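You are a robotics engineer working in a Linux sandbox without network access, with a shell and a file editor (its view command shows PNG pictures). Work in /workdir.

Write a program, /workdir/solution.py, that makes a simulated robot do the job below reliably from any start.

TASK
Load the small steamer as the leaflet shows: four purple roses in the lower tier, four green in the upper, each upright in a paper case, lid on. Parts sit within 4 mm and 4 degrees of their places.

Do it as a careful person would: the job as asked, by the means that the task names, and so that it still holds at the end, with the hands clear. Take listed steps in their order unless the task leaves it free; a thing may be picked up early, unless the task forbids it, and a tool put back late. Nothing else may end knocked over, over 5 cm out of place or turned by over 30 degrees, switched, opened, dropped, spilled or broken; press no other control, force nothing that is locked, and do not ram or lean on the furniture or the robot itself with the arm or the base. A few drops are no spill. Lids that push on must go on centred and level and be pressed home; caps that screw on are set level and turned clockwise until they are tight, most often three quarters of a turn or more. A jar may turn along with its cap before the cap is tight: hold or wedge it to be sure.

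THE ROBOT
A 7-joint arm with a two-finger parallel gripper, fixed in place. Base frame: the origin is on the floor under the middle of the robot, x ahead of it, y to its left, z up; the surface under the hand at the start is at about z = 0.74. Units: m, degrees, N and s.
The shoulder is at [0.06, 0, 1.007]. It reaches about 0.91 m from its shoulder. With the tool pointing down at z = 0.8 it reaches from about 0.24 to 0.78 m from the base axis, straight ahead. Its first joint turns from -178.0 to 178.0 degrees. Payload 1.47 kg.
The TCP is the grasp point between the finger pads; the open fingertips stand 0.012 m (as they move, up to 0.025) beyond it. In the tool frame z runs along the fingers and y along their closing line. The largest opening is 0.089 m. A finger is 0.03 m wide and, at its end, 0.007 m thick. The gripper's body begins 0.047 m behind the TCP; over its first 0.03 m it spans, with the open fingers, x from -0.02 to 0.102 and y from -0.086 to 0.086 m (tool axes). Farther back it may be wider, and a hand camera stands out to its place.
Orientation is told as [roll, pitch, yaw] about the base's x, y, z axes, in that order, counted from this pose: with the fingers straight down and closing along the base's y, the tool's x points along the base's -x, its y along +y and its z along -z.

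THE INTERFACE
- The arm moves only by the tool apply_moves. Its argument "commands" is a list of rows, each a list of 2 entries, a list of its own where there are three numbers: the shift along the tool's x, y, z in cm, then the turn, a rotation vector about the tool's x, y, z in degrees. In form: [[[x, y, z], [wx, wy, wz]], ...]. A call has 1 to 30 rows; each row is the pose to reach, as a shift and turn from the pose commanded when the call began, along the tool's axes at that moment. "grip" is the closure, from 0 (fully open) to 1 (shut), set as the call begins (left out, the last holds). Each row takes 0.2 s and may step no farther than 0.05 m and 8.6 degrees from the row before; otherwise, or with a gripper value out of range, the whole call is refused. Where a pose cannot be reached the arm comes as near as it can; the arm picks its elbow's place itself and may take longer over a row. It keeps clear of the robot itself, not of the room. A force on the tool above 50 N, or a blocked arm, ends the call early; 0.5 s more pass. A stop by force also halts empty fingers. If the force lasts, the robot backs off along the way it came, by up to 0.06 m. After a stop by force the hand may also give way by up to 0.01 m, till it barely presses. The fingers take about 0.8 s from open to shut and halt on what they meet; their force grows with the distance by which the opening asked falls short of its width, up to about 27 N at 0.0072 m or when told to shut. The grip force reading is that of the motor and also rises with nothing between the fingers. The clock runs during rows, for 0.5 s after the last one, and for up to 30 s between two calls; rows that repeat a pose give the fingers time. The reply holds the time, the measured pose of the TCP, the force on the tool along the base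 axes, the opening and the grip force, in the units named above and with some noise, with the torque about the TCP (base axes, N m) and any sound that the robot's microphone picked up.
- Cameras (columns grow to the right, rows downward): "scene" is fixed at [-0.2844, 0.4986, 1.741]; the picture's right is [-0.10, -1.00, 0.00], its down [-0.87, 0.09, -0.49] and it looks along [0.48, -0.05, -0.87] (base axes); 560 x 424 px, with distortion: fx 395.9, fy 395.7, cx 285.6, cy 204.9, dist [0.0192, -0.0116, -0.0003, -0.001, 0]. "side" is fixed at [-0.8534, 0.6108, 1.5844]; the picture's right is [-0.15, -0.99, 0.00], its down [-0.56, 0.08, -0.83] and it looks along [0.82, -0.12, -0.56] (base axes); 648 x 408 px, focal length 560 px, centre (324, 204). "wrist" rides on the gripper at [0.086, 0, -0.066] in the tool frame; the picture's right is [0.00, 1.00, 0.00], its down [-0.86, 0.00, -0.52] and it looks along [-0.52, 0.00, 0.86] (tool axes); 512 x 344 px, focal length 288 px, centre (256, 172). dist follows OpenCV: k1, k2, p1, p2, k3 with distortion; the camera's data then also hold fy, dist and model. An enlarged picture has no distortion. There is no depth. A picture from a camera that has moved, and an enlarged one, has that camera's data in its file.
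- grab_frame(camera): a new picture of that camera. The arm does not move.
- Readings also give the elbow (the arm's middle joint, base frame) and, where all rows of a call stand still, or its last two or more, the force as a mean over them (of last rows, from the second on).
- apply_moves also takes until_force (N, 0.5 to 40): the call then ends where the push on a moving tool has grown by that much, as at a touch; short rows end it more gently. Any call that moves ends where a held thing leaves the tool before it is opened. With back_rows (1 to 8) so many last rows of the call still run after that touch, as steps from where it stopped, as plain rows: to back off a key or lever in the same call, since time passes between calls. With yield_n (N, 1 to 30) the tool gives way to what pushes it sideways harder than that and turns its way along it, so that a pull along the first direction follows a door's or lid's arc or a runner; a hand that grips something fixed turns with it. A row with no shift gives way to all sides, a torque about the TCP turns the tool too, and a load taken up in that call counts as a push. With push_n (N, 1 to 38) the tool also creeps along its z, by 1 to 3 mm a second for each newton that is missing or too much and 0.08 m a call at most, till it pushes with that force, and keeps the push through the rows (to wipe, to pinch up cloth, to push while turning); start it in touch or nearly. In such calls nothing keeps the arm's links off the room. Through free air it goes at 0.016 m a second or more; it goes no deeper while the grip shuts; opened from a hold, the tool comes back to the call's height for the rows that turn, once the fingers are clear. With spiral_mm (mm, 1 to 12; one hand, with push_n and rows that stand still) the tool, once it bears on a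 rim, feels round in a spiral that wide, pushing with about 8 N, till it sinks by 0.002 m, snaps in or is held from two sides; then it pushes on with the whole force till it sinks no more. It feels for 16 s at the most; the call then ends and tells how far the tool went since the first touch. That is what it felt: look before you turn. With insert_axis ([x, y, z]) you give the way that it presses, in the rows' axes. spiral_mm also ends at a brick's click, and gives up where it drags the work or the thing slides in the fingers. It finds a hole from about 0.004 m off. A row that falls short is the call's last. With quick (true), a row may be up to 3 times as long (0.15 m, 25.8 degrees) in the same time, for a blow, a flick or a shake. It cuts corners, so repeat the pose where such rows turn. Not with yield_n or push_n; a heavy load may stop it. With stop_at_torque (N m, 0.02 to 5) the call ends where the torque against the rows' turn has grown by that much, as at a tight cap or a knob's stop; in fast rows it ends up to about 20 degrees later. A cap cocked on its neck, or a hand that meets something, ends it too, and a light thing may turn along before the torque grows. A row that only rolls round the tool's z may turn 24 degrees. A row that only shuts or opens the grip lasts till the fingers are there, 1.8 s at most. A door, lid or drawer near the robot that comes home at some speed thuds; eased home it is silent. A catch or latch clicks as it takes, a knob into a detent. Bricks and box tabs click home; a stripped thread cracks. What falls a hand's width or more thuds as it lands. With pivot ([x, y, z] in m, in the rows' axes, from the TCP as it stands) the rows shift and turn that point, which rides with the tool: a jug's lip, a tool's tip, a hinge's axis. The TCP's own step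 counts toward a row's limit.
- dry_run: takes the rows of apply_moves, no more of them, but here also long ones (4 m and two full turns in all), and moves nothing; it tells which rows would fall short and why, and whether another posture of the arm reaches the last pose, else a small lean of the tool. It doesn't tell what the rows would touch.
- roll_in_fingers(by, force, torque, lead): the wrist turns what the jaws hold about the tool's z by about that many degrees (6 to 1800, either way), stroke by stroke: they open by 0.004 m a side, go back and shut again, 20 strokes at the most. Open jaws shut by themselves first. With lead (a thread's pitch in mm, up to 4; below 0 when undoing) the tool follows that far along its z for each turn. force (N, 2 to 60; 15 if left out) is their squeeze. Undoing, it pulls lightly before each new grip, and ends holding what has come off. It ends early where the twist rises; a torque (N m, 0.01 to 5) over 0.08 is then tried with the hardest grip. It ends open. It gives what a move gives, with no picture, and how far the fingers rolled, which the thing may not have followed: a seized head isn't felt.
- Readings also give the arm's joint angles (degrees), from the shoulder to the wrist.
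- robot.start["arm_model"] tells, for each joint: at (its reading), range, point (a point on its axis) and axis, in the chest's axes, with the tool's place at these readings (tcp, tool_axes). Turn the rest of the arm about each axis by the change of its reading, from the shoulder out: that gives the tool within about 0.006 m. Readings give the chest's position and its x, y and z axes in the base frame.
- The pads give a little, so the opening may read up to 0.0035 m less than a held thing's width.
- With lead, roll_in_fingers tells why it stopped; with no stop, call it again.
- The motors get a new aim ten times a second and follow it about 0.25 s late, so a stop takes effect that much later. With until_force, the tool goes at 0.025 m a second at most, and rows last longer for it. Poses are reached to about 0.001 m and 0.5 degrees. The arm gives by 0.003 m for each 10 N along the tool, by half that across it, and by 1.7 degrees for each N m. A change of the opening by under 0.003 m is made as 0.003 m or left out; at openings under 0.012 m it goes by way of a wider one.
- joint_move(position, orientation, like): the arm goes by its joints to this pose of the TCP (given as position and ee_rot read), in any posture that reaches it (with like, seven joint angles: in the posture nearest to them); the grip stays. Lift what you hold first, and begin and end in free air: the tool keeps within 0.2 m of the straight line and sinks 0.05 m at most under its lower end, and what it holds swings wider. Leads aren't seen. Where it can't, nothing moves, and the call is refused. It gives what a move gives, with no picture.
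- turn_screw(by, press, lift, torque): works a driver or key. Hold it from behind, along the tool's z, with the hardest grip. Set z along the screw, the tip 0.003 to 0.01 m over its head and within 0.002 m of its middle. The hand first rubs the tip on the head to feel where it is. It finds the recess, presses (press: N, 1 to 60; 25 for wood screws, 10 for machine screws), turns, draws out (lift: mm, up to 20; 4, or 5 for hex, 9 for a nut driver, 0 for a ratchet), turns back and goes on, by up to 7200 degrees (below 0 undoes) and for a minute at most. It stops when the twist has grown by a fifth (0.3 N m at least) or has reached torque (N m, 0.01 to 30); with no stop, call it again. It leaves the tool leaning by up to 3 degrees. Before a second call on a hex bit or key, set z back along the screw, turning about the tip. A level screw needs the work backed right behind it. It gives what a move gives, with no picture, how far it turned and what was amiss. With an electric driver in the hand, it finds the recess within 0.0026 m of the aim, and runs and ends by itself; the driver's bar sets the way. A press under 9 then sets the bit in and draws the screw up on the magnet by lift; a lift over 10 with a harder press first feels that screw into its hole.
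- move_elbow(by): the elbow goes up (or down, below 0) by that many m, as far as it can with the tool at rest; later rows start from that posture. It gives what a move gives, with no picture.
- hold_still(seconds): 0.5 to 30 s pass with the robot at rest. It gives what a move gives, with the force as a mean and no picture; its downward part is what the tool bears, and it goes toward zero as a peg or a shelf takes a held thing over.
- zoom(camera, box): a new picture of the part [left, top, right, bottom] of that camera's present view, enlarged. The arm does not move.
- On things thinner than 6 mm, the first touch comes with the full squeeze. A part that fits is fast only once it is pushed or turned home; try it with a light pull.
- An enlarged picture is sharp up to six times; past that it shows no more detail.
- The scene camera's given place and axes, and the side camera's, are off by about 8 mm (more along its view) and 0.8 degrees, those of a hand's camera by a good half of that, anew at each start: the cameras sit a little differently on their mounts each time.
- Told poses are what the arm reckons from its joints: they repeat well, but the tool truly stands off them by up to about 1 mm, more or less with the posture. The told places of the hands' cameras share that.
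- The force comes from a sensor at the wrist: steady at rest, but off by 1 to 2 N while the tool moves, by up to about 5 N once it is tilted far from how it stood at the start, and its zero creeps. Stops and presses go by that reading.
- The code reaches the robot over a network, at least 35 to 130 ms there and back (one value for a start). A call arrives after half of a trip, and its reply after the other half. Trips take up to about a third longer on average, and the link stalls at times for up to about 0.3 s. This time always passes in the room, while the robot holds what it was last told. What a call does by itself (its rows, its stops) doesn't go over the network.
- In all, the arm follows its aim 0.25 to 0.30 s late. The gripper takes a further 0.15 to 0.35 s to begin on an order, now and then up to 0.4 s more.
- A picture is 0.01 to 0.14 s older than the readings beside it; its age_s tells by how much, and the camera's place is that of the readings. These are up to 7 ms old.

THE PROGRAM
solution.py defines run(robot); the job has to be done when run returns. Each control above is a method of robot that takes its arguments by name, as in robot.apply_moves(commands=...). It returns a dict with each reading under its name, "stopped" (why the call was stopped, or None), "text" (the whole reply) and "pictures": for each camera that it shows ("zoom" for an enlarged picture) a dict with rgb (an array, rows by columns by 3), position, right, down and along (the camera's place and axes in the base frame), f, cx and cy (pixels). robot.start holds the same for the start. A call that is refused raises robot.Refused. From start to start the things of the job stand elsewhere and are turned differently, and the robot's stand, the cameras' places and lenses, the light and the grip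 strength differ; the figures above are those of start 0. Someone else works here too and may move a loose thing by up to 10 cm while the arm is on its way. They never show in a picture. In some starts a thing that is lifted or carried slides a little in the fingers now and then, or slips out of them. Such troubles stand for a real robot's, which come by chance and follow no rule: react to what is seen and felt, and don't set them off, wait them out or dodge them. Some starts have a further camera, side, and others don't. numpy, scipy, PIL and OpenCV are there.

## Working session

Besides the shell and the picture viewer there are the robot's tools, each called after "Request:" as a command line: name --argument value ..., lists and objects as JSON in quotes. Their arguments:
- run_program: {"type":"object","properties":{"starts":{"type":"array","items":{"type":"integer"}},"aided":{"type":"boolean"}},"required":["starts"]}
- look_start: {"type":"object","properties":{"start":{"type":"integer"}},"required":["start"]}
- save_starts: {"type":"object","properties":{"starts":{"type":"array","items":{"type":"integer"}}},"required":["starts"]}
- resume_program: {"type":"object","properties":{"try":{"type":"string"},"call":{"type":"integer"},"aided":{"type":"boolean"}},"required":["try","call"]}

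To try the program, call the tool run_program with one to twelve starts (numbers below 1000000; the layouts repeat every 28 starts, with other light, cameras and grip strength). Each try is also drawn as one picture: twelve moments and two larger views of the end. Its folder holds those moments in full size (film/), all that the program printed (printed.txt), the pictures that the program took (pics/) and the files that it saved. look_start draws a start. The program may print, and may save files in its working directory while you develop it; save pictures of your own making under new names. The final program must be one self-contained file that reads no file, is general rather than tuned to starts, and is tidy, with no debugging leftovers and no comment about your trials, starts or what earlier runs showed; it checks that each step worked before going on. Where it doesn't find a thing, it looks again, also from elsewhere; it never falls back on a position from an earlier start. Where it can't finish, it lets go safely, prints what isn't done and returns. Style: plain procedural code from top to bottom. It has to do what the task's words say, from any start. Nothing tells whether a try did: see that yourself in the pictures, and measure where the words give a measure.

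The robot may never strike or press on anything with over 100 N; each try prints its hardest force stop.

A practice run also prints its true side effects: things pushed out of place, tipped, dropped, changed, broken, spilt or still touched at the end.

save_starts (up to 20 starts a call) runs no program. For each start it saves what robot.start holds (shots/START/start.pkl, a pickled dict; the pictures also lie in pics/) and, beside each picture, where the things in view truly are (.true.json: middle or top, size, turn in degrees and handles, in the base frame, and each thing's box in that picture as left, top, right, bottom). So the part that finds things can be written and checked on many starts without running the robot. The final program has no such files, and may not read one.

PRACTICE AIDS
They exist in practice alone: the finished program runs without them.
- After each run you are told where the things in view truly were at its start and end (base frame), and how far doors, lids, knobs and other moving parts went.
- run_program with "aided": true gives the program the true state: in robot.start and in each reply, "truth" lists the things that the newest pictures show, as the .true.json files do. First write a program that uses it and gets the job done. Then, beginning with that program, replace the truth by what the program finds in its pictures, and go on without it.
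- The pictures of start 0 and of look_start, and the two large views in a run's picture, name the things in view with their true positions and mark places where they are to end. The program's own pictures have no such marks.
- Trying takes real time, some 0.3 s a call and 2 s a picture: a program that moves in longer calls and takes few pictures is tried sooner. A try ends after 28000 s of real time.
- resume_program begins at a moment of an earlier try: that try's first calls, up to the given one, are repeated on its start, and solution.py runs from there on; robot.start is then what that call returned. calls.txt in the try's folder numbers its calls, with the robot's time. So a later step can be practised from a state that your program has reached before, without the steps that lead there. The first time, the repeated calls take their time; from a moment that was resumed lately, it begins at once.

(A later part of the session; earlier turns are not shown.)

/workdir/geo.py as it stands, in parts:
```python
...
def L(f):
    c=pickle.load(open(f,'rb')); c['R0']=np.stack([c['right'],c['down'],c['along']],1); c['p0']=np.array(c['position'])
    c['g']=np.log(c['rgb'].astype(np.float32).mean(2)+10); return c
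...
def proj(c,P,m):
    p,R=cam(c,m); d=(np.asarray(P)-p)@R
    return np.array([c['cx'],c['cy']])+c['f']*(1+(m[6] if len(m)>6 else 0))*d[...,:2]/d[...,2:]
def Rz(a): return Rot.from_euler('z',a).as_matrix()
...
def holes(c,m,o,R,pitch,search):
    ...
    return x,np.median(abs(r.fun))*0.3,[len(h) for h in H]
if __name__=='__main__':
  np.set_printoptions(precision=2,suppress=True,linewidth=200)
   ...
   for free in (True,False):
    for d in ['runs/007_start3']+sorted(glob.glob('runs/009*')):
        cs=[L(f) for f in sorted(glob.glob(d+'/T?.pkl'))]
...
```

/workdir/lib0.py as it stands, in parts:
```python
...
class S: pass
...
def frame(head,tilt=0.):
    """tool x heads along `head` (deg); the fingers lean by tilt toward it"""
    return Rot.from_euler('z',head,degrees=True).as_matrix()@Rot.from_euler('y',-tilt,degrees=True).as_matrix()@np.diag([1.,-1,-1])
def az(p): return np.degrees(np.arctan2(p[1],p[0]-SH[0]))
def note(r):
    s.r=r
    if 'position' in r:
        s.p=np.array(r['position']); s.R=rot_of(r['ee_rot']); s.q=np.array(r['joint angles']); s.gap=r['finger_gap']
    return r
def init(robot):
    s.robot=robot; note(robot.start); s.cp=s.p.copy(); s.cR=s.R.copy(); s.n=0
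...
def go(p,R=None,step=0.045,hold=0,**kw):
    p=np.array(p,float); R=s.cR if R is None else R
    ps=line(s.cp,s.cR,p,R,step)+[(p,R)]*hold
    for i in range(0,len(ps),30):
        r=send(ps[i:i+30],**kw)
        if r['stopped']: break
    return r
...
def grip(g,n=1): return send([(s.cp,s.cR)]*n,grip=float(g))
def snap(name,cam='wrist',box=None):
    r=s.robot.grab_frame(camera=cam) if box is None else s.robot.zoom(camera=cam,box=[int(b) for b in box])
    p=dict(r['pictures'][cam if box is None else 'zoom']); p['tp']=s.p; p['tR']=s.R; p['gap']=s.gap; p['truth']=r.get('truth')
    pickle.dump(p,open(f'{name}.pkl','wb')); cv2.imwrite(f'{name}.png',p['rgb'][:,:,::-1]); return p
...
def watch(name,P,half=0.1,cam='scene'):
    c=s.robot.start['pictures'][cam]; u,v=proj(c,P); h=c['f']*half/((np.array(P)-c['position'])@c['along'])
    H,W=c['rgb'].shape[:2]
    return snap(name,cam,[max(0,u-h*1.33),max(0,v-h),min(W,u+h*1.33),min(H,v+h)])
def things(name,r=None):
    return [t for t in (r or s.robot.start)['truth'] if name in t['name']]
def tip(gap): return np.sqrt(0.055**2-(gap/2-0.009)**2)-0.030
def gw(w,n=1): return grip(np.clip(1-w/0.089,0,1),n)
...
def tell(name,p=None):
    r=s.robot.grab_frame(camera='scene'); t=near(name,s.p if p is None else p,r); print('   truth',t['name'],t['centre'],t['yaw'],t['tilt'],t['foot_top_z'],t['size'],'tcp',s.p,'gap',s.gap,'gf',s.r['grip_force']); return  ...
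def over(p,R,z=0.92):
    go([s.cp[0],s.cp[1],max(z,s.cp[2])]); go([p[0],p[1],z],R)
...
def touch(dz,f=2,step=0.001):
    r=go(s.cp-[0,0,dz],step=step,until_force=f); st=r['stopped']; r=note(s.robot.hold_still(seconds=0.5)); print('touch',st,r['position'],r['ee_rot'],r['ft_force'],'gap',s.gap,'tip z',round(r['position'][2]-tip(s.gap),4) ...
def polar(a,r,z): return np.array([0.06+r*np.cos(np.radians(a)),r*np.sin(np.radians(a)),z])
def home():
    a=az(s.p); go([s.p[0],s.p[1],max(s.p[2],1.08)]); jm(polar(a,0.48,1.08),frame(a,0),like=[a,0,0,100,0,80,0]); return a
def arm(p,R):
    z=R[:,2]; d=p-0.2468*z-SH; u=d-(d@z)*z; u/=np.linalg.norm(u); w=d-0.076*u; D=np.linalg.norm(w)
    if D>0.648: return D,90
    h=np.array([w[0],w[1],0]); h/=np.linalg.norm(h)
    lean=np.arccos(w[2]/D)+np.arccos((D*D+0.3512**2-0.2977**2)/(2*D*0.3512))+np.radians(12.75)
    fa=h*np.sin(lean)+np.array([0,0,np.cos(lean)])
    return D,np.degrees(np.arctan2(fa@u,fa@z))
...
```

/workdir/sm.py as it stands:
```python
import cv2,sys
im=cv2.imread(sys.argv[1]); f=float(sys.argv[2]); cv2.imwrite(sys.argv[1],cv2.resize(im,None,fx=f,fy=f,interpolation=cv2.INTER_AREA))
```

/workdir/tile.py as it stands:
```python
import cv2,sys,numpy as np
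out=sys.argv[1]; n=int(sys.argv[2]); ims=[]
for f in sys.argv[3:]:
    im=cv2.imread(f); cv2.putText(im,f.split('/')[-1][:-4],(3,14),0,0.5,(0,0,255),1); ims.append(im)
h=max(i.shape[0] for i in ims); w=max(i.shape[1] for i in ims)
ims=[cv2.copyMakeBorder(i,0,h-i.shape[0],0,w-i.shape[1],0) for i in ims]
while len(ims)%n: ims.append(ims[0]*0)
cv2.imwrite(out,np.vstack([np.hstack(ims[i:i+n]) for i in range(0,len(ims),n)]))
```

```bash
cd /workdir; cat > geo3.py <<'E'
from geo import *
from scipy.ndimage import map_coordinates
from scipy.optimize import minimize
np.set_printoptions(precision=2,suppress=True,linewidth=200)
def calib3(cs,t):
    x=np.r_[np.zeros(6),t['centre'][:2],np.radians(t['yaw'])]
    for s in (0.011,0.006,0.003):
        H=[holes(c,x[:6],np.r_[x[6:8],0.753],Rz(x[8]),0.024,s) for k,c in enumerate(cs)]
        def f(x):
            return np.concatenate([(proj(c,np.r_[x[6:8],0.753]+np.c_[h[:,:2]*0.024,np.zeros(len(h))]@Rz(x[8]).T,x[:6])-h[:,2:]).ravel()/2 for k,(c,h) in enumerate(zip(cs,H))]+[x[:3]/0.004,x[3:6]/0.01])
        r=least_squares(f,x,loss='soft_l1',x_scale=0.001); x=r.x
    return x
def samp(c,m,P):
    uv=proj(c,P,m)-0.5; return map_coordinates(c['g'],[uv[...,1],uv[...,0]],order=1,mode='nearest')
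def ngrad(c,m,P,T):
    uv=proj(c,P,m)-0.5; t=proj(c,P+T*1e-4,m)-0.5-uv; n=t[...,::-1]*[1,-1]/np.linalg.norm(t,axis=-1,keepdims=True)*0.6
    f=lambda uv:map_coordinates(c['g'],[uv[...,1],uv[...,0]],order=1,mode='nearest')
    return f(uv+n)-f(uv-n)
def section(cs,m,pose,rs,zs,ts,sides=range(4),axis=0):
    out=0
    for c in cs:
        for k in sides:
            R=Rz(pose[2]+k*np.pi/2); r,z,t=np.meshgrid(rs,zs,ts,indexing='xy')
            P=np.stack([r,t,z] if axis==0 else [t,r,z],-1)@R.T+[pose[0],pose[1],0.74]
            out=out+np.sqrt(abs(ngrad(c,m,P,R[:,1-axis]).mean(-1)))
    return out
def ring(cs,m,xy,rs,zs):
    out=0
    for c in cs:
        r,z,a=np.meshgrid(rs,zs,np.arange(96)*np.pi/48,indexing='xy')
        P=np.stack([r*np.cos(a)+xy[0],r*np.sin(a)+xy[1],z+0.74],-1); T=np.stack([-np.sin(a),np.cos(a),0*a],-1)
        out=out+np.sqrt(abs(ngrad(c,m,P,T).reshape(*r.shape[:2],8,12).mean(-1))).sum(-1)
    return out
def show(S,rs,zs,name):
    im=cv2.resize(((S-S.min())/np.ptp(S))[::-1],None,fx=5,fy=5,interpolation=cv2.INTER_NEAREST); im=cv2.cvtColor((im**1.5*255).astype(np.uint8),cv2.COLOR_GRAY2BGR)
    pk=np.argwhere((S==maximum_filter(S,5))&(S>S.min()+0.55*np.ptp(S))); pk=sorted(pk,key=lambda p:-S[tuple(p)])[:7]
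    print(name,[(round(rs[j]*1000,1),round(zs[i]*1000,1),round(float((S[i,j]-S.min())/np.ptp(S)),2)) for i,j in pk].__repr__().replace('np.float64',''))
    cv2.putText(im,f'{name} r{rs[0]*1000:.0f}..{rs[-1]*1000:.0f} z{zs[0]*1000:.0f}..{zs[-1]*1000:.0f}',(2,14),0,0.45,(0,255,255),1); cv2.imwrite(f'v/sec_{name}.png',im)
A=lambda a,b:np.arange(a,b+.01,0.5)/1000
if __name__=='__main__':
    d='runs/010_start27'; cs=[L(f) for f in sorted(glob.glob(d+'/T?.pkl'))]; x=pickle.load(open(d+'/cal.pk','rb')); m=x[:7]; pose=[x[7],x[8],x[10]]
    ts=np.linspace(-0.07,0.07,40)
    show(section(cs,m,pose,A(72,95),A(55,85),ts),A(72,95),A(55,85),'tier')
    show(section(cs,m,pose,A(95,125),A(35,70),np.linspace(-0.02,0.02,20),(0,2)),A(95,125),A(35,70),'thandle')
    show(section(cs,m,pose,A(15,40),A(35,70),np.r_[np.linspace(0.106,0.112,6)],(0,2),1),A(15,40),A(35,70),'thend')
    d='runs/007_start3'; cs=[L(f) for f in sorted(glob.glob(d+'/T?.pkl'))]
    x=calib3(cs,dict(centre=[0.715,-0.24],yaw=-89)); m=x[:6]; print(x[:3]*1000,np.degrees(x[3:6]),x[6:8]*1000); pickle.dump(m,open('m3.pk','wb'))
    cs=[L(f) for f in sorted(glob.glob(d+'/P?.pkl'))]; pose=[0.733,0.076,np.radians(-95)]
    show(section(cs,m,pose,A(72,95),A(45,75),ts),A(72,95),A(45,75),'pan')
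    show(section(cs,m,pose,A(95,125),A(25,60),np.linspace(-0.02,0.02,20),(0,2)),A(95,125),A(25,60),'phandle')
    cs=[L(f) for f in sorted(glob.glob(d+'/D?.pkl'))]
    r=minimize(lambda p:-np.sort(section(cs,m,[p[0]/1000,p[1]/1000,np.radians(p[2])],A(83,89),A(8,16)[::2],ts[::3]).ravel())[-5:].sum(),[503,52,-13],method='Nelder-Mead',options=dict(initial_simplex=np.array([503,52,-13])+np.r_[[[0,0,0]],np.eye(3)*3])); print(r.x); pose=[r.x[0]/1000,r.x[1]/1000,np.radians(r.x[2])]
    show(section(cs,m,pose,A(65,95),A(0,30),ts*0.9),A(65,95),A(0,30),'lid')
    show(ring(cs,m,pose,A(5,25),A(40,80)),A(5,25),A(40,80),'knob')
    show(section(cs,m,pose,A(10,30),A(25,60),ts*0.15),A(10,30),A(25,60),'lidtop')
    cs=[L(f'runs/005_start3/{n}.pkl') for n in ('c6','c7')]+[L('runs/004_start3/w_1.0.pkl')]
    show(ring(cs,m,[0.449,0.302],A(18,32),A(-3,25)),A(18,32),A(-3,25),'case')
E
python3 geo3.py; python3 tile.py v/a.png 5 v/sec_*.png
```

```text
tier [((82.5), (71.0), 1.0), ((82.0), (77.0), 0.6)]
thandle [((103.0), (57.0), 1.0), ((113.5), (57.5), 0.97), ((101.5), (46.0), 0.94), ((112.0), (60.0), 0.92), ((102.5), (44.0), 0.88), ((105.5), (39.0), 0.69), ((106.0), (37.0), 0.67)]
thend [((27.5), (56.0), 1.0), ((27.5), (45.5), 0.72), ((27.0), (43.5), 0.71)]
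[ 2.67 -4.4   1.7 ] [-0.39  0.15 -0.29] [ 715.45 -239.77]
pan [((81.5), (61.0), 1.0), ((83.5), (62.5), 0.98), ((83.0), (56.0), 0.97), ((80.5), (64.5), 0.95), ((85.5), (55.0), 0.86), ((80.5), (71.0), 0.86), ((79.0), (75.0), 0.85)]
phandle [((112.0), (48.5), 1.0), ((101.5), (49.0), 0.83), ((97.0), (60.0), 0.59), ((106.0), (35.0), 0.58), ((107.0), (25.0), 0.58), ((106.5), (33.5), 0.58), ((100.0), (38.5), 0.58)]
[506.77  49.52 -11.26]
lid [((72.5), (17.5), 1.0), ((71.0), (4.5), 0.76), ((86.5), (15.0), 0.76)]
knob [((14.5), (66.0), 1.0)]
lidtop [((13.5), (60.0), 1.0), ((17.5), (53.5), 0.89), ((18.0), (56.5), 0.86), ((17.0), (33.5), 0.82), ((17.0), (43.0), 0.81), ((17.5), (47.5), 0.81), ((17.0), (40.0), 0.79)]
case [((26.5), (13.0), 1.0)]
```

View /workdir/v/a.png

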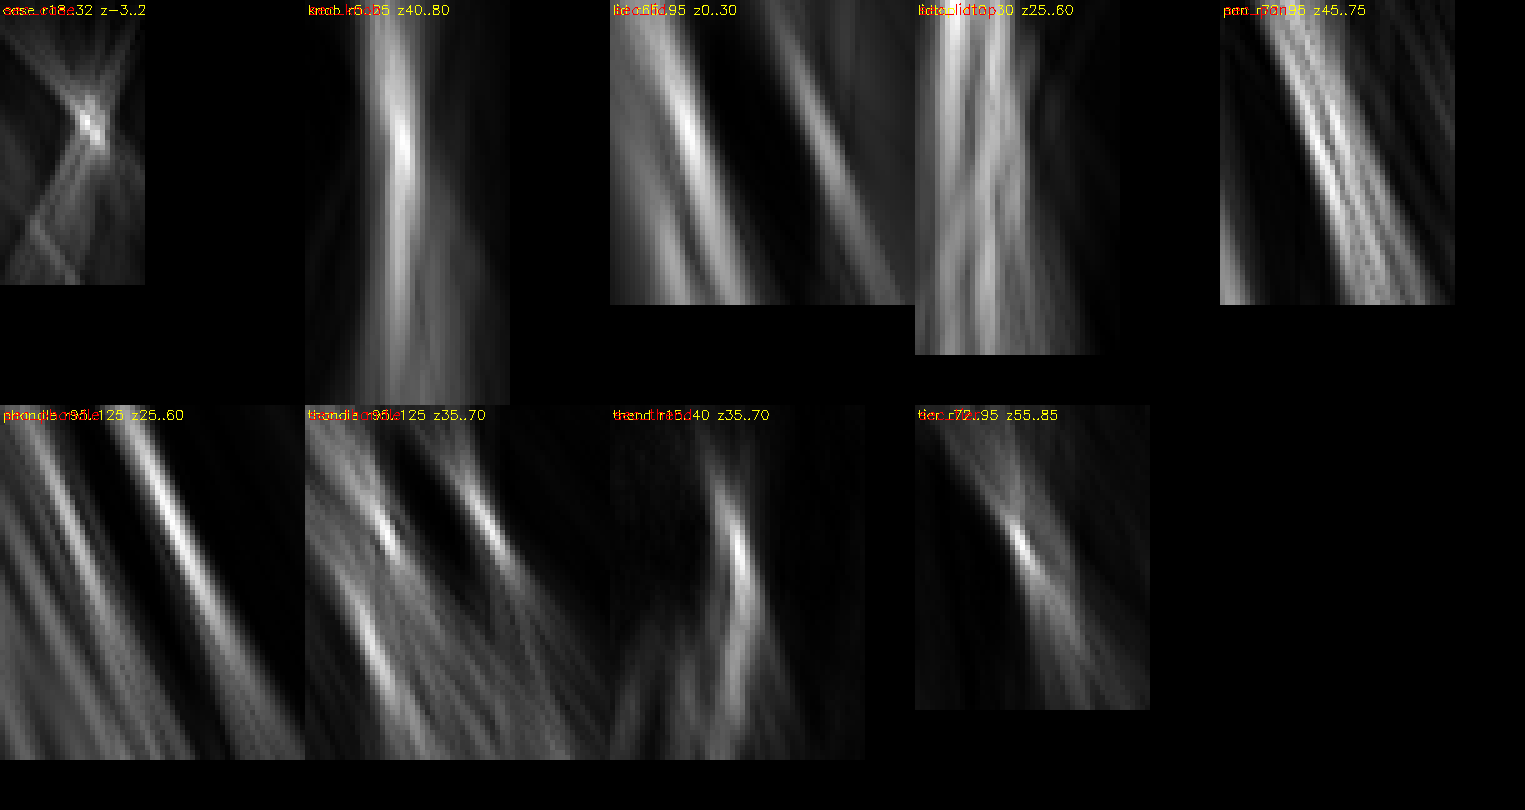

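```bash
cd /workdir; cat > exp.py <<'E'
def U(a): return np.array([np.cos(np.radians(a)),np.sin(np.radians(a)),0])
def run(robot):
    init(robot); home()
    P=np.array([0.43,-0.108]); over(P,frame(az(P))); gw(0.05); go([*P,0.757+tip(0.038)])
    for w in (0.0395,0.036,0.05,0.0375,0.05,0.035,0.05):
        r=gw(w); print('rose',w,s.gap,r['grip_force'])
    n=U(-89+90); P=np.array([0.715,-0.24,0])-n*0.0835
    over(P,frame(-89)); gw(0.018); go([P[0],P[1],0.807]); grip(1,2); go(s.cp+[0,0,0.1])
    n=U(-95+90); u=U(-95); C=np.array([0.7328,0.076,0.876]); P=C-n*0.0835
    go([P[0],P[1],s.cp[2]],frame(-95))
    for a,b,y in ((2,0,0),(3.5,0,0),(5,0,0),(-2,0,0),(-3.5,0,0),(-5,0,0),(0,2,0),(0,3.5,0),(0,5,0),(0,0,2),(0,0,3.5),(0,0,0)):
        Q=C+n*a/1000+u*b/1000-U(-5+y)*0.0835
        go(Q,frame(-95+y)); r=go(Q-[0,0,0.024],step=0.002,until_force=5); r=note(robot.hold_still(seconds=0.5)); print('nest',a,b,y,'dz',round((s.p[2]-0.857)*1000,1),'dxy',((s.p-Q)[:2]*1000).round(1),r['ft_force'],r['moment'])
        if (a,b,y)!=(0,0,0): go(Q,frame(-95+y))
    gw(0.018); go(s.cp+[0,0,0.08]); t=tell('tier'); tell('pan')
    C=np.array([*t['centre'][:2],0.802])
    for h,sg,w,up in ((-50,-1,0.060,0.007),(40,-1,0.060,0.003),(40,-1,0.048,0.020)):
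        go([*(C-U(h)*0.025)[:2],0.93],frame(h)); gw(w); go(C-U(h)*0.025+[0,0,up+tip(w)])
        r=go(s.cp-U(h)*0.045,step=0.002,until_force=1.5); print('corner',w,up,r['stopped'] is not None,'reach',-((s.p-C)@U(h)).round(4),r['ft_force']); go(s.cp+U(h)*0.01); go([s.cp[0],s.cp[1],0.93])
    P=np.array([0.5068,0.0495,0]); go([P[0],P[1],0.93],frame(-11.3)); gw(0.01); go([P[0],P[1],0.84]); touch(0.02)
    go([P[0],P[1],0.84]); gw(0.05); go([P[0],P[1],0.792+tip(0.03)]); r=grip(1,2); print('knob',s.gap,r['grip_force'],r['ft_force']); snap('d0'); watch('d1',s.p-[0,0,0.04],0.08)
    go([P[0],P[1],0.97]); r=robot.hold_still(seconds=1); print('lid weight',r['ft_force'],r['moment']); snap('d2'); watch('d3',s.p-[0,0,0.04],0.08,'side')
    go([C[0],C[1],0.97],frame(-5)); snap('d4')
    print(s.p,s.q)
E
cat >> exp.py <<'E'
    go([0.68,0.07,0.97],frame(-5)); go([P[0],P[1],0.97],frame(-11.3)); go([P[0],P[1],0.792+tip(0.03)]); gw(0.05); go([P[0],P[1],0.95])
    P=np.array([0.62,0.647,0]); a=az(P); go(polar(a,0.6,0.95),frame(a,0)); gw(0.07)
    for r_,z,t in ((0.76,0.93,25),(0.83,0.83,45),(0.846,0.775,45),(0.846,0.80,45),(0.78,0.80,45),(0.70,0.78,45),(0.70,0.85,45),(0.70,0.85,0)):
        go(polar(a,r_,z+0.025*(r_<0.8)),frame(a,t)); print(r_,z,t,s.q,np.round(arm(s.cp,s.cR),3),s.r['elbow'],((s.p-s.cp)*1000).round(1))
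        if r_==0.83: snap('f0')
        if z==0.775: watch('f1',s.p,0.15)
E
cat lib0.py exp.py > solution.py
```

```text
(no output)
```

Request:
run_program --starts '[3]' --aided true

```text
start 3: the program ran to its end; ended at 165 s after 123 calls; force stops 0; side effects: mini rose purple broken; picture: runs/011_start3/film.png
truly, at the start (base frame, m): small steamer pan middle [0.733, 0.076, 0.77], turned -95.0 degrees; small steamer tier middle [0.728, 0.337, 0.776], turned -97.0 degrees; paper case middle [0.575, 0.231, 0.748], turned -22.0 degrees; purple dough rose middle [0.43, -0.108, 0.758], turned -103.0 degrees; paper case middle [0.453, 0.577, 0.748], turned 17.0 degrees; purple dough rose middle [0.565, -0.115, 0.758], turned -10.0 degrees; paper case middle [0.62, 0.647, 0.748], turned 85.0 degrees; purple dough rose middle [0.49, -0.453, 0.758], turned -96.0 degrees; paper case middle [0.579, 0.366, 0.748], turned 111.0 degrees; purple dough rose middle [0.443, -0.233, 0.758], turned 64.0 degrees; small steamer tier middle [0.715, -0.24, 0.776], turned -89.0 degrees; paper case middle [0.485, 0.209, 0.748], turned 85.0 degrees; green dough rose middle [0.546, -0.231, 0.758], turned -73.0 degrees; paper case middle [0.449, 0.302, 0.748], turned 57.0 degrees; green dough rose middle [0.515, -0.314, 0.758], turned 47.0 degrees; paper case middle [0.453, 0.395, 0.748], turned -70.0 degrees
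truly, at the end (base frame, m): small steamer pan middle [0.734, 0.075, 0.77], turned -95.0 degrees; small steamer tier middle [0.728, 0.337, 0.776], turned -97.0 degrees; paper case middle [0.575, 0.231, 0.748], turned -22.0 degrees; purple dough rose middle [0.43, -0.108, 0.758], turned -102.0 degrees; paper case middle [0.453, 0.577, 0.748], turned 17.0 degrees; purple dough rose middle [0.565, -0.115, 0.758], turned -10.0 degrees; paper case middle [0.62, 0.647, 0.748], turned 85.0 degrees; purple dough rose middle [0.49, -0.453, 0.758], turned -96.0 degrees; paper case middle [0.579, 0.366, 0.748], turned 111.0 degrees; purple dough rose middle [0.443, -0.233, 0.758], turned 64.0 degrees; small steamer tier middle [0.734, 0.084, 0.831], turned -95.0 degrees; paper case middle [0.485, 0.209, 0.748], turned 85.0 degrees; green dough rose middle [0.546, -0.231, 0.758], turned -73.0 degrees; paper case middle [0.449, 0.302, 0.748], turned 57.0 degrees; green dough rose middle [0.515, -0.314, 0.758], turned 47.0 degrees; paper case middle [0.453, 0.395, 0.748], turned -70.0 degrees
0.1  0.5] [0.2, 0.5, -1.8] [-0.1, 0.26, 0.01]
nest 0 2 0 dz 6.1 dxy [1.3 0.3] [-0.7, -0.3, -1.5] [0.08, 0.0, -0.01]
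nest 0 3.5 0 dz 6.1 dxy [-0.1 -0.3] [-0.3, 0.2, -1.2] [0.06, -0.05, 0.01]
nest 0 5 0 dz 3.8 dxy [0.1 0.2] [-0.2, 0.0, -1.3] [0.02, -0.01, -0.06]
nest 0 0 2 dz 4.3 dxy [-0.3  0.7] [0.0, -0.1, -1.4] [0.11, -0.03, 0.0]
nest 0 0 3.5 dz 6.8 dxy [ 0.7 -0.7] [0.0, -0.3, -1.5] [0.04, 0.08, -0.03]
nest 0 0 0 dz 3.6 dxy [0.2 0.2] [-0.7, -0.2, -1.5] [-0.03, -0.01, -0.03]
   truth small steamer tier [0.734, 0.09, 0.831] -95.0 4 [0.787, 0.875] [0.228, 0.17, 0.072] tcp [0.6501 0.0834 0.9398] gap 0.0181 gf 0.0
   truth small steamer pan [0.734, 0.075, 0.77] -95.0 0 [0.74, 0.8] [0.228, 0.17, 0.06] tcp [0.6501 0.0834 0.9398] gap 0.0181 gf 0.0
SHORT [1.1 1.4 3.9] [0.2 0.1 0.1] [ 3.5 48.   9.3 69.2 -7.4 63.4 63. ] chest axes: [[1.0, 0.0, 0.0001], [0.0, 1.0, 0.0], [-0.0001, 0.0, 1.0]]
corner 0.06 0.007 True reach 0.0253 [-1.4, -0.1, 2.3]
SHORT [ 1.4 -0.1  5.9] [ 0.6 -0.2  0.1] [ -9.   48.   23.3  72.6 -18.7  62.9 -24.3] chest axes: [[1.0, 0.0, 0.0004], [0.0, 1.0, 0.0001], [-0.0004, -0.0001, 1.0]]
corner 0.06 0.003 True reach 0.0244 [-0.9, -0.6, 1.8]
corner 0.048 0.02 True reach 0.0611 [0.0, 0.2, 0.3]
touch stopped in row 6: the force on the tool changed by as much as was asked; the commanded pose now lies on the row's line, as far along as the tool got [0.5077, 0.0505, 0.836] [-0.3, 0.0, 168.7] [-0.4, 0.1, 0.2] gap 0.0101 tip z 0.8111
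knob 0.03 28.2 [-0.6, 0.4, 0.6]
lid weight [-0.3, 0.2, -2.1] [-0.02, -0.04, 0.0]
[0.7337 0.0894 0.9719] [  1.   50.1  16.3  43.4 -12.8  87.5  17.2]
0.76 0.93 25 [ 29.8  47.7  32.9  64.6 -31.3  50.1  14.7] [ 0.603 45.795] [0.2589, 0.1472, 1.172] [ 0.   0.7 -1.6]
0.83 0.83 45 [ 36.7  64.5  17.7  62.2 -43.9  12.3  28.7] [0.604 7.338] [0.28, 0.184, 1.0879] [ 0.   0.1 -1.5]
0.846 0.775 45 [ 38.9  76.7  18.   48.8 -42.   13.1  24.7] [0.628 8.542] [0.2812, 0.1991, 1.0259] [ 0.6 -0.8 -2. ]
0.846 0.8 45 [ 38.4  73.   18.4  51.9 -41.7  14.   24.8] [0.624 9.599] [0.2812, 0.196, 1.0449] [-0.8 -0.9 -3.8]
0.78 0.8 45 [ 37.7  54.    9.4  80.3 -52.    2.1  42.3] [ 0.555 -2.516] [0.266, 0.17, 1.1372] [ 0.8 -1.2 -3. ]
0.7 0.78 45 [ 59.2  45.7 -21.8 101.1 -52.5 -18.4  58.2] [  0.479 -15.822] [0.202, 0.199, 1.1771] [ 0.2  0.  -1.3]
0.7 0.85 45 [ 41.8  34.6   0.6 103.4 -58.5  -4.9  53.1] [ 0.472 -8.167] [0.2159, 0.14, 1.218] [-0.6 -0.3 -2.6]
0.7 0.85 0 [ 35.7  59.9  32.6  46.4 -28.4  79.3   9.9] [ 0.634 76.544] [0.2669, 0.184, 1.1161] [ 0.5  0.6 -0.8]
```

```bash
cd /workdir; R=runs/011_start3; head -12 $R/printed.txt; python3 tile.py v/a.png 4 $R/d?.png $R/f?.png; python3 sm.py v/a.png 0.75
```

```text
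rose 0.0395 0.0393 1.4
rose 0.036 0.0323 17.4
rose 0.05 0.0496 0.1
rose 0.0375 0.0376 0.6
rose 0.05 0.0496 0.0
rose 0.035 0.0353 1.5
rose 0.05 0.05 0.0
nest 2 0 0 dz 8.4 dxy [1.2 0.1] [0.0, 0.9, -1.4] [0.1, -0.01, 0.09]
nest 3.5 0 0 dz 8.0 dxy [-0.  -0.3] [-0.4, 0.3, -1.2] [0.07, -0.1, 0.0]
nest 5 0 0 dz 8.0 dxy [-0.5  0.5] [-1.1, -0.2, -1.1] [0.04, -0.11, -0.05]
nest -2 0 0 dz 6.5 dxy [ 0.9 -0.1] [0.2, 0.3, -1.6] [-0.02, 0.05, 0.02]
nest -3.5 0 0 dz 11.3 dxy [-0.3  0.2] [-0.2, 0.3, -2.6] [-0.07, 0.22, 0.0]
```

View /workdir/v/a.png

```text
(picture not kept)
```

```bash
cd /workdir; cat > exp.py <<'E'
def U(a): return np.array([np.cos(np.radians(a)),np.sin(np.radians(a)),0])
def exact(p,R):
    go(p,R,hold=2)
    e=np.array(p)-s.p
    if np.linalg.norm(e)>0.0004: go(s.cp+e,hold=1)
def run(robot):
    init(robot); home()
    ros=sorted(things('rose'),key=lambda t:np.linalg.norm(np.array(t['centre'])-SH))
    for t,w in zip(ros,(0.0405,0.040,0.0395,0.039,0.0385)):
        P=np.array(t['centre'][:2]); over(P,frame(az(P)),0.9); gw(0.054); go([*P,0.757+tip(0.038)])
        r=gw(w); a=(s.gap,r['grip_force']); go(s.cp+[0,0,0.02]); b=(s.gap,s.r['grip_force']); r=robot.hold_still(seconds=2); go(s.cp-[0,0,0.02]); print('rose',w,a,b,r['finger_gap'],r['grip_force'],s.gap,s.r['grip_force']); gw(0.054)
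    t=min(things('tier'),key=lambda t:np.linalg.norm(np.array(t['centre'])-SH)); pan=things('pan')[0]
    fix=lambda t:(t['yaw']+90-az(t['centre'])+90)%180-90+az(t['centre'])
    y0=fix(t); y1=fix(pan)
    P=np.array(t['centre'])-U(y0)*0.0835
    over(P,frame(y0-90)); gw(0.018); exact([P[0],P[1],0.807],s.cR); grip(1,2); print('shut',s.gap,s.r['grip_force']); snap('n0'); go(s.cp+[0,0,0.1],hold=2); snap('n1')
    n=U(y1); u=U(y1-90); C=np.array([*pan['centre'][:2],0.873])
    go([*(C-n*0.0835)[:2],s.cp[2]],frame(y1-90))
    for a,b,y in ((0,0,0),(1,0,0),(-1,0,0),(0,1,0),(0,-1,0),(2,0,0),(-2,0,0),(0,2,0),(0,-2,0),(3,0,0),(-3,0,0),(0,3,0),(0,-3,0),(0,0,0)):
        Q=C+n*a/1000+u*b/1000-U(y1+y)*0.0835; R=Rot.from_rotvec(u*np.radians(0.9)).as_matrix()@frame(y1-90+y)
        exact(Q,R); r=go(s.cp-[0,0,0.02],step=0.002,until_force=2); r=note(robot.hold_still(seconds=0.5)); print('nest',a,b,y,'dz',round((s.p[2]-0.857)*1000,1),'dxy',((s.p-Q)[:2]*1000).round(1),r['ft_force'],r['moment'])
        go(Q,R)
    snap('n2'); go(s.cp-[0,0,0.02],step=0.002,until_force=3)
    gw(0.018); go(s.cp+[0,0,0.08]); t=tell('tier'); tell('pan')
    C=np.array([*t['centre'][:2],0.802])
    for h,w,up in ((y1+45,0.060,0.007),(y1+45,0.060,0.003),(y1+45,0.060,0.011),(y1+45,0.048,0.020)):
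        go([*(C-U(h)*0.035)[:2],0.93],frame(h)); gw(w); exact(C-U(h)*0.035+[0,0,up+tip(w)],s.cR)
        r=go(s.cp-U(h)*0.036,step=0.0012,until_force=1.5); print('corner',w,up,r['stopped'] is not None,'reach',-((s.p-C)@U(h)).round(4),r['ft_force']); go(s.cp+U(h)*0.01); go([s.cp[0],s.cp[1],0.93])
E
cat lib0.py exp.py > solution.py
```

```text
(no output)
```

Request:
run_program --starts '[13,23]' --aided true

```text
start 13: the program ran to its end; ended at 217 s after 157 calls; force stops 0; side effects: none; picture: runs/012_start13/film.png
truly, at the start (base frame, m): small steamer pan middle [0.475, 0.418, 0.77], turned -57.0 degrees; small steamer tier middle [0.265, 0.592, 0.776], turned -50.0 degrees; paper case middle [-0.036, 0.527, 0.748], turned -84.0 degrees; purple dough rose middle [0.515, 0.08, 0.758], turned -18.0 degrees; paper case middle [0.229, 0.393, 0.748], turned 41.0 degrees; purple dough rose middle [0.479, 0.169, 0.758], turned -25.0 degrees; paper case middle [0.183, 0.808, 0.748], turned -2.0 degrees; purple dough rose middle [0.658, -0.15, 0.758], turned 12.0 degrees; paper case middle [0.112, 0.529, 0.748], turned 17.0 degrees; purple dough rose middle [0.581, 0.037, 0.758], turned -16.0 degrees; small steamer tier middle [0.646, 0.215, 0.776], turned -45.0 degrees; paper case middle [0.158, 0.313, 0.748], turned 70.0 degrees; green dough rose middle [0.534, -0.053, 0.758], turned 31.0 degrees; paper case middle [0.135, 0.406, 0.748], turned -41.0 degrees; green dough rose middle [0.759, 0.07, 0.758], turned 92.0 degrees; paper case middle [0.034, 0.47, 0.748], turned -122.0 degrees
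truly, at the end (base frame, m): small steamer pan middle [0.474, 0.418, 0.77], turned -57.0 degrees; small steamer tier middle [0.265, 0.592, 0.776], turned -50.0 degrees; paper case middle [-0.036, 0.527, 0.748], turned -84.0 degrees; purple dough rose middle [0.515, 0.08, 0.758], turned -16.0 degrees; paper case middle [0.229, 0.393, 0.748], turned 41.0 degrees; purple dough rose middle [0.479, 0.168, 0.758], turned -25.0 degrees; paper case middle [0.183, 0.808, 0.748], turned -2.0 degrees; purple dough rose middle [0.658, -0.15, 0.758], turned 12.0 degrees; paper case middle [0.112, 0.529, 0.748], turned 17.0 degrees; purple dough rose middle [0.582, 0.037, 0.758], turned -10.0 degrees; small steamer tier middle [0.475, 0.417, 0.825], turned -57.0 degrees; paper case middle [0.158, 0.313, 0.748], turned 70.0 degrees; green dough rose middle [0.55, -0.055, 0.757], turned 31.0 degrees; paper case middle [0.135, 0.406, 0.748], turned -41.0 degrees; green dough rose middle [0.759, 0.07, 0.758], turned 92.0 degrees; paper case middle [0.034, 0.47, 0.748], turned -122.0 degrees
rose 0.0405 (0.0413, 1.1) (0.0413, 0.6) 0.0413 0.1 0.0413 0.7
rose 0.04 (0.0408, 1.0) (0.0492, 0.0) 0.0396 0.0 0.0408 2.7
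SHORT [ 1.5 -0.9  3.7] [-0.4 -0.5 -0. ] [ 28.4  22.4 -34.8 126.3  20.9  36.3 -14.9] chest axes: [[1.0, 0.0, 0.0001], [0.0, 1.0, 0.0], [-0.0001, 0.0, 1.0]]
rose 0.0395 (0.042, 5.5) (0.0389, 0.0) 0.0389 0.1 0.0396 2.1
rose 0.039 (0.0396, 1.2) (0.0376, 0.1) 0.0389 0.0 0.0389 0.0
rose 0.0385 (0.0396, 2.0) (0.0391, 1.4) 0.0391 1.0 0.0391 1.1
shut 0.0029 20.9
nest 0 0 0 dz -1.4 dxy [0.  0.5] [0.0, -0.1, -3.1] [-0.13, 0.23, 0.0]
nest 1 0 0 dz 2.6 dxy [-0.  -0.2] [-0.6, -0.3, -3.3] [-0.12, 0.2, -0.01]
nest -1 0 0 dz -1.4 dxy [ 0.3 -0.3] [-0.2, -0.1, -3.0] [-0.14, 0.19, 0.0]
nest 0 1 0 dz 4.0 dxy [0.4 0.1] [-0.3, 0.3, -3.3] [-0.11, 0.22, 0.07]
nest 0 -1 0 dz -1.0 dxy [-0.1 -0.5] [0.0, 0.0, -2.8] [-0.17, 0.21, 0.0]
nest 2 0 0 dz 6.0 dxy [-0.6  0.1] [0.0, 0.0, -3.3] [-0.15, 0.22, -0.01]
nest -2 0 0 dz -1.4 dxy [0.1 0.2] [-0.1, -0.1, -2.6] [-0.11, 0.21, 0.0]
nest 0 2 0 dz 4.6 dxy [0.  0.2] [-0.8, 0.5, -2.8] [-0.11, 0.23, 0.04]
nest 0 -2 0 dz 2.7 dxy [ 0.  -0.3] [-0.1, 0.0, -3.2] [-0.14, 0.22, 0.0]
nest 3 0 0 dz 7.9 dxy [-0.1 -0.1] [0.0, -0.1, -3.4] [-0.13, 0.21, 0.0]
nest -3 0 0 dz 3.2 dxy [0.4 0. ] [0.2, 0.1, -3.3] [-0.13, 0.21, -0.02]
nest 0 3 0 dz 6.1 dxy [-0.1  0.5] [-1.8, 1.4, -2.5] [-0.08, 0.23, 0.07]
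nest 0 -3 0 dz 5.0 dxy [0.2 0.3] [0.7, -1.2, -2.7] [-0.16, 0.21, -0.01]
nest 0 0 0 dz -1.0 dxy [-0.3 -0.5] [-0.2, -0.2, -2.8] [-0.17, 0.12, 0.0]
   truth small steamer tier [0.476, 0.418, 0.825] -57.0 0 [0.789, 0.861] [0.228, 0.17, 0.072] tcp [0.4051 0.3725 0.9397] gap 0.018 gf 0.1
   truth small steamer pan [0.475, 0.418, 0.77] -57.0 0 [0.74, 0.8] [0.228, 0.17, 0.06] tcp [0.4051 0.3725 0.9397] gap 0.018 gf 0.1
corner 0.06 0.007 True reach 0.0527 [-0.1, 0.0, -0.1]
corner 0.06 0.003 True reach 0.0497 [-0.3, 0.2, 0.4]
corner 0.06 0.011 True reach 0.0564 [-0.3, 0.1, 0.2]
corner 0.048 0.02 True reach 0.0699 [-0.5, 0.2, 0.1]

start 23: the program ran to its end; ended at 231 s after 161 calls; force stops 0; side effects: none; picture: runs/012_start23/film.png
truly, at the start (base frame, m): small steamer pan middle [0.66, 0.065, 0.77], turned -93.0 degrees; small steamer tier middle [0.631, 0.324, 0.776], turned 92.0 degrees; paper case middle [0.476, 0.236, 0.748], turned -85.0 degrees; purple dough rose middle [0.4, -0.124, 0.758], turned -9.0 degrees; paper case middle [0.35, 0.304, 0.748], turned -106.0 degrees; purple dough rose middle [0.361, -0.222, 0.758], turned -95.0 degrees; paper case middle [0.674, 0.498, 0.748], turned 130.0 degrees; purple dough rose middle [0.601, -0.49, 0.758], turned -11.0 degrees; paper case middle [0.447, 0.362, 0.748], turned -161.0 degrees; purple dough rose middle [0.489, -0.172, 0.758], turned -1.0 degrees; small steamer tier middle [0.633, -0.189, 0.776], turned -87.0 degrees; paper case middle [0.357, 0.216, 0.748], turned -147.0 degrees; green dough rose middle [0.494, -0.308, 0.758], turned -65.0 degrees; paper case middle [0.429, 0.476, 0.748], turned -18.0 degrees; green dough rose middle [0.633, -0.407, 0.758], turned 35.0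 degrees; paper case middle [0.329, 0.413, 0.748], turned -147.0 degrees
truly, at the end (base frame, m): small steamer pan middle [0.659, 0.065, 0.77], turned -93.0 degrees; small steamer tier middle [0.631, 0.324, 0.776], turned 92.0 degrees; paper case middle [0.476, 0.236, 0.748], turned -85.0 degrees; purple dough rose middle [0.4, -0.124, 0.758], turned -5.0 degrees; paper case middle [0.35, 0.304, 0.748], turned -106.0 degrees; purple dough rose middle [0.362, -0.223, 0.758], turned -95.0 degrees; paper case middle [0.674, 0.498, 0.748], turned 130.0 degrees; purple dough rose middle [0.601, -0.49, 0.758], turned -11.0 degrees; paper case middle [0.447, 0.362, 0.748], turned -161.0 degrees; purple dough rose middle [0.49, -0.173, 0.758], turned -1.0 degrees; small steamer tier middle [0.658, 0.064, 0.825], turned -93.0 degrees; paper case middle [0.357, 0.216, 0.748], turned -147.0 degrees; green dough rose middle [0.494, -0.308, 0.758], turned -65.0 degrees; paper case middle [0.429, 0.476, 0.748], turned -18.0 degrees; green dough rose middle [0.632, -0.406, 0.758], turned 37.0 degrees; paper case middle [0.329, 0.413, 0.748], turned -147.0 degrees
rose 0.0405 (0.041, 1.1) (0.041, 1.0) 0.041 1.0 0.0407 0.3
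rose 0.04 (0.0403, 1.4) (0.0403, 0.4) 0.0403 0.6 0.0403 0.8
rose 0.0395 (0.0396, 1.2) (0.0396, 0.7) 0.0396 1.1 0.0396 1.1
rose 0.039 (0.0392, 2.8) (0.0392, 1.5) 0.0392 1.7 0.0392 1.7
rose 0.0385 (0.0389, 1.2) (0.0389, 1.5) 0.0389 1.2 0.0389 1.6
shut 0.0029 25.3
nest 0 0 0 dz -1.1 dxy [ 0.1 -0.4] [-0.2, 0.3, -2.8] [-0.05, 0.24, 0.0]
nest 1 0 0 dz 3.2 dxy [ 0.4 -0.3] [-1.9, 0.2, -3.1] [-0.05, 0.33, 0.08]
nest -1 0 0 dz 2.9 dxy [-0.  -0.1] [0.3, 0.6, -3.5] [-0.04, 0.23, 0.04]
nest 0 1 0 dz -0.8 dxy [ 0.3 -0.2] [0.1, 0.5, -2.4] [-0.02, 0.26, 0.11]
nest 0 -1 0 dz -0.8 dxy [ 0.  -0.1] [0.0, -0.1, -2.8] [-0.08, 0.26, 0.01]
nest 2 0 0 dz 3.7 dxy [-1.1  0.5] [-0.3, 0.0, -3.0] [0.02, 0.23, 0.0]
nest -2 0 0 dz 4.8 dxy [-0.2 -0.8] [0.5, 0.1, -3.0] [-0.01, 0.19, 0.06]
nest 0 2 0 dz -0.8 dxy [0.1 0.5] [0.1, 0.4, -2.4] [-0.04, 0.24, 0.07]
nest 0 -2 0 dz 3.9 dxy [-0.  -0.4] [-0.2, -0.4, -3.2] [0.0, 0.25, -0.01]
nest 3 0 0 dz 7.0 dxy [-0.4 -0.4] [-0.3, 0.2, -3.2] [-0.02, 0.25, 0.01]
nest -3 0 0 dz 6.3 dxy [0.1 0.4] [0.1, 0.0, -3.0] [0.0, 0.21, -0.03]
nest 0 3 0 dz 7.2 dxy [-0.3 -0.1] [0.1, 0.4, -2.9] [-0.04, 0.28, 0.0]
nest 0 -3 0 dz 5.8 dxy [ 0.1 -0.2] [-0.1, 0.0, -3.4] [-0.01, 0.24, -0.02]
nest 0 0 0 dz -0.7 dxy [-0.2  0.7] [-0.2, 0.0, -2.7] [-0.04, 0.28, -0.03]
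   truth small steamer tier [0.66, 0.065, 0.825] -93.0 0 [0.789, 0.861] [0.228, 0.17, 0.072] tcp [0.576  0.0688 0.9354] gap 0.018 gf 0.0
   truth small steamer pan [0.66, 0.065, 0.77] -93.0 0 [0.74, 0.8] [0.228, 0.17, 0.06] tcp [0.576  0.0688 0.9354] gap 0.018 gf 0.0
corner 0.06 0.007 True reach 0.0529 [-0.2, 0.1, 0.1]
corner 0.06 0.003 True reach 0.0501 [0.0, 0.6, 0.3]
corner 0.06 0.011 True reach 0.0576 [-0.2, 0.1, 0.0]
corner 0.048 0.02 False reach 0.071 [0.1, 0.7, -0.2]
```

```bash
cd /workdir; for d in runs/012*; do head -8 $d/printed.txt; done
```

```text
rose 0.0405 (0.0413, 1.1) (0.0413, 0.6) 0.0413 0.1 0.0413 0.7
rose 0.04 (0.0408, 1.0) (0.0492, 0.0) 0.0396 0.0 0.0408 2.7
SHORT [ 1.5 -0.9  3.7] [-0.4 -0.5 -0. ] [ 28.4  22.4 -34.8 126.3  20.9  36.3 -14.9] chest axes: [[1.0, 0.0, 0.0001], [0.0, 1.0, 0.0], [-0.0001, 0.0, 1.0]]
rose 0.0395 (0.042, 5.5) (0.0389, 0.0) 0.0389 0.1 0.0396 2.1
rose 0.039 (0.0396, 1.2) (0.0376, 0.1) 0.0389 0.0 0.0389 0.0
rose 0.0385 (0.0396, 2.0) (0.0391, 1.4) 0.0391 1.0 0.0391 1.1
shut 0.0029 20.9
nest 0 0 0 dz -1.4 dxy [0.  0.5] [0.0, -0.1, -3.1] [-0.13, 0.23, 0.0]
rose 0.0405 (0.041, 1.1) (0.041, 1.0) 0.041 1.0 0.0407 0.3
rose 0.04 (0.0403, 1.4) (0.0403, 0.4) 0.0403 0.6 0.0403 0.8
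rose 0.0395 (0.0396, 1.2) (0.0396, 0.7) 0.0396 1.1 0.0396 1.1
rose 0.039 (0.0392, 2.8) (0.0392, 1.5) 0.0392 1.7 0.0392 1.7
rose 0.0385 (0.0389, 1.2) (0.0389, 1.5) 0.0389 1.2 0.0389 1.6
shut 0.0029 25.3
nest 0 0 0 dz -1.1 dxy [ 0.1 -0.4] [-0.2, 0.3, -2.8] [-0.05, 0.24, 0.0]
nest 1 0 0 dz 3.2 dxy [ 0.4 -0.3] [-1.9, 0.2, -3.1] [-0.05, 0.33, 0.08]
```

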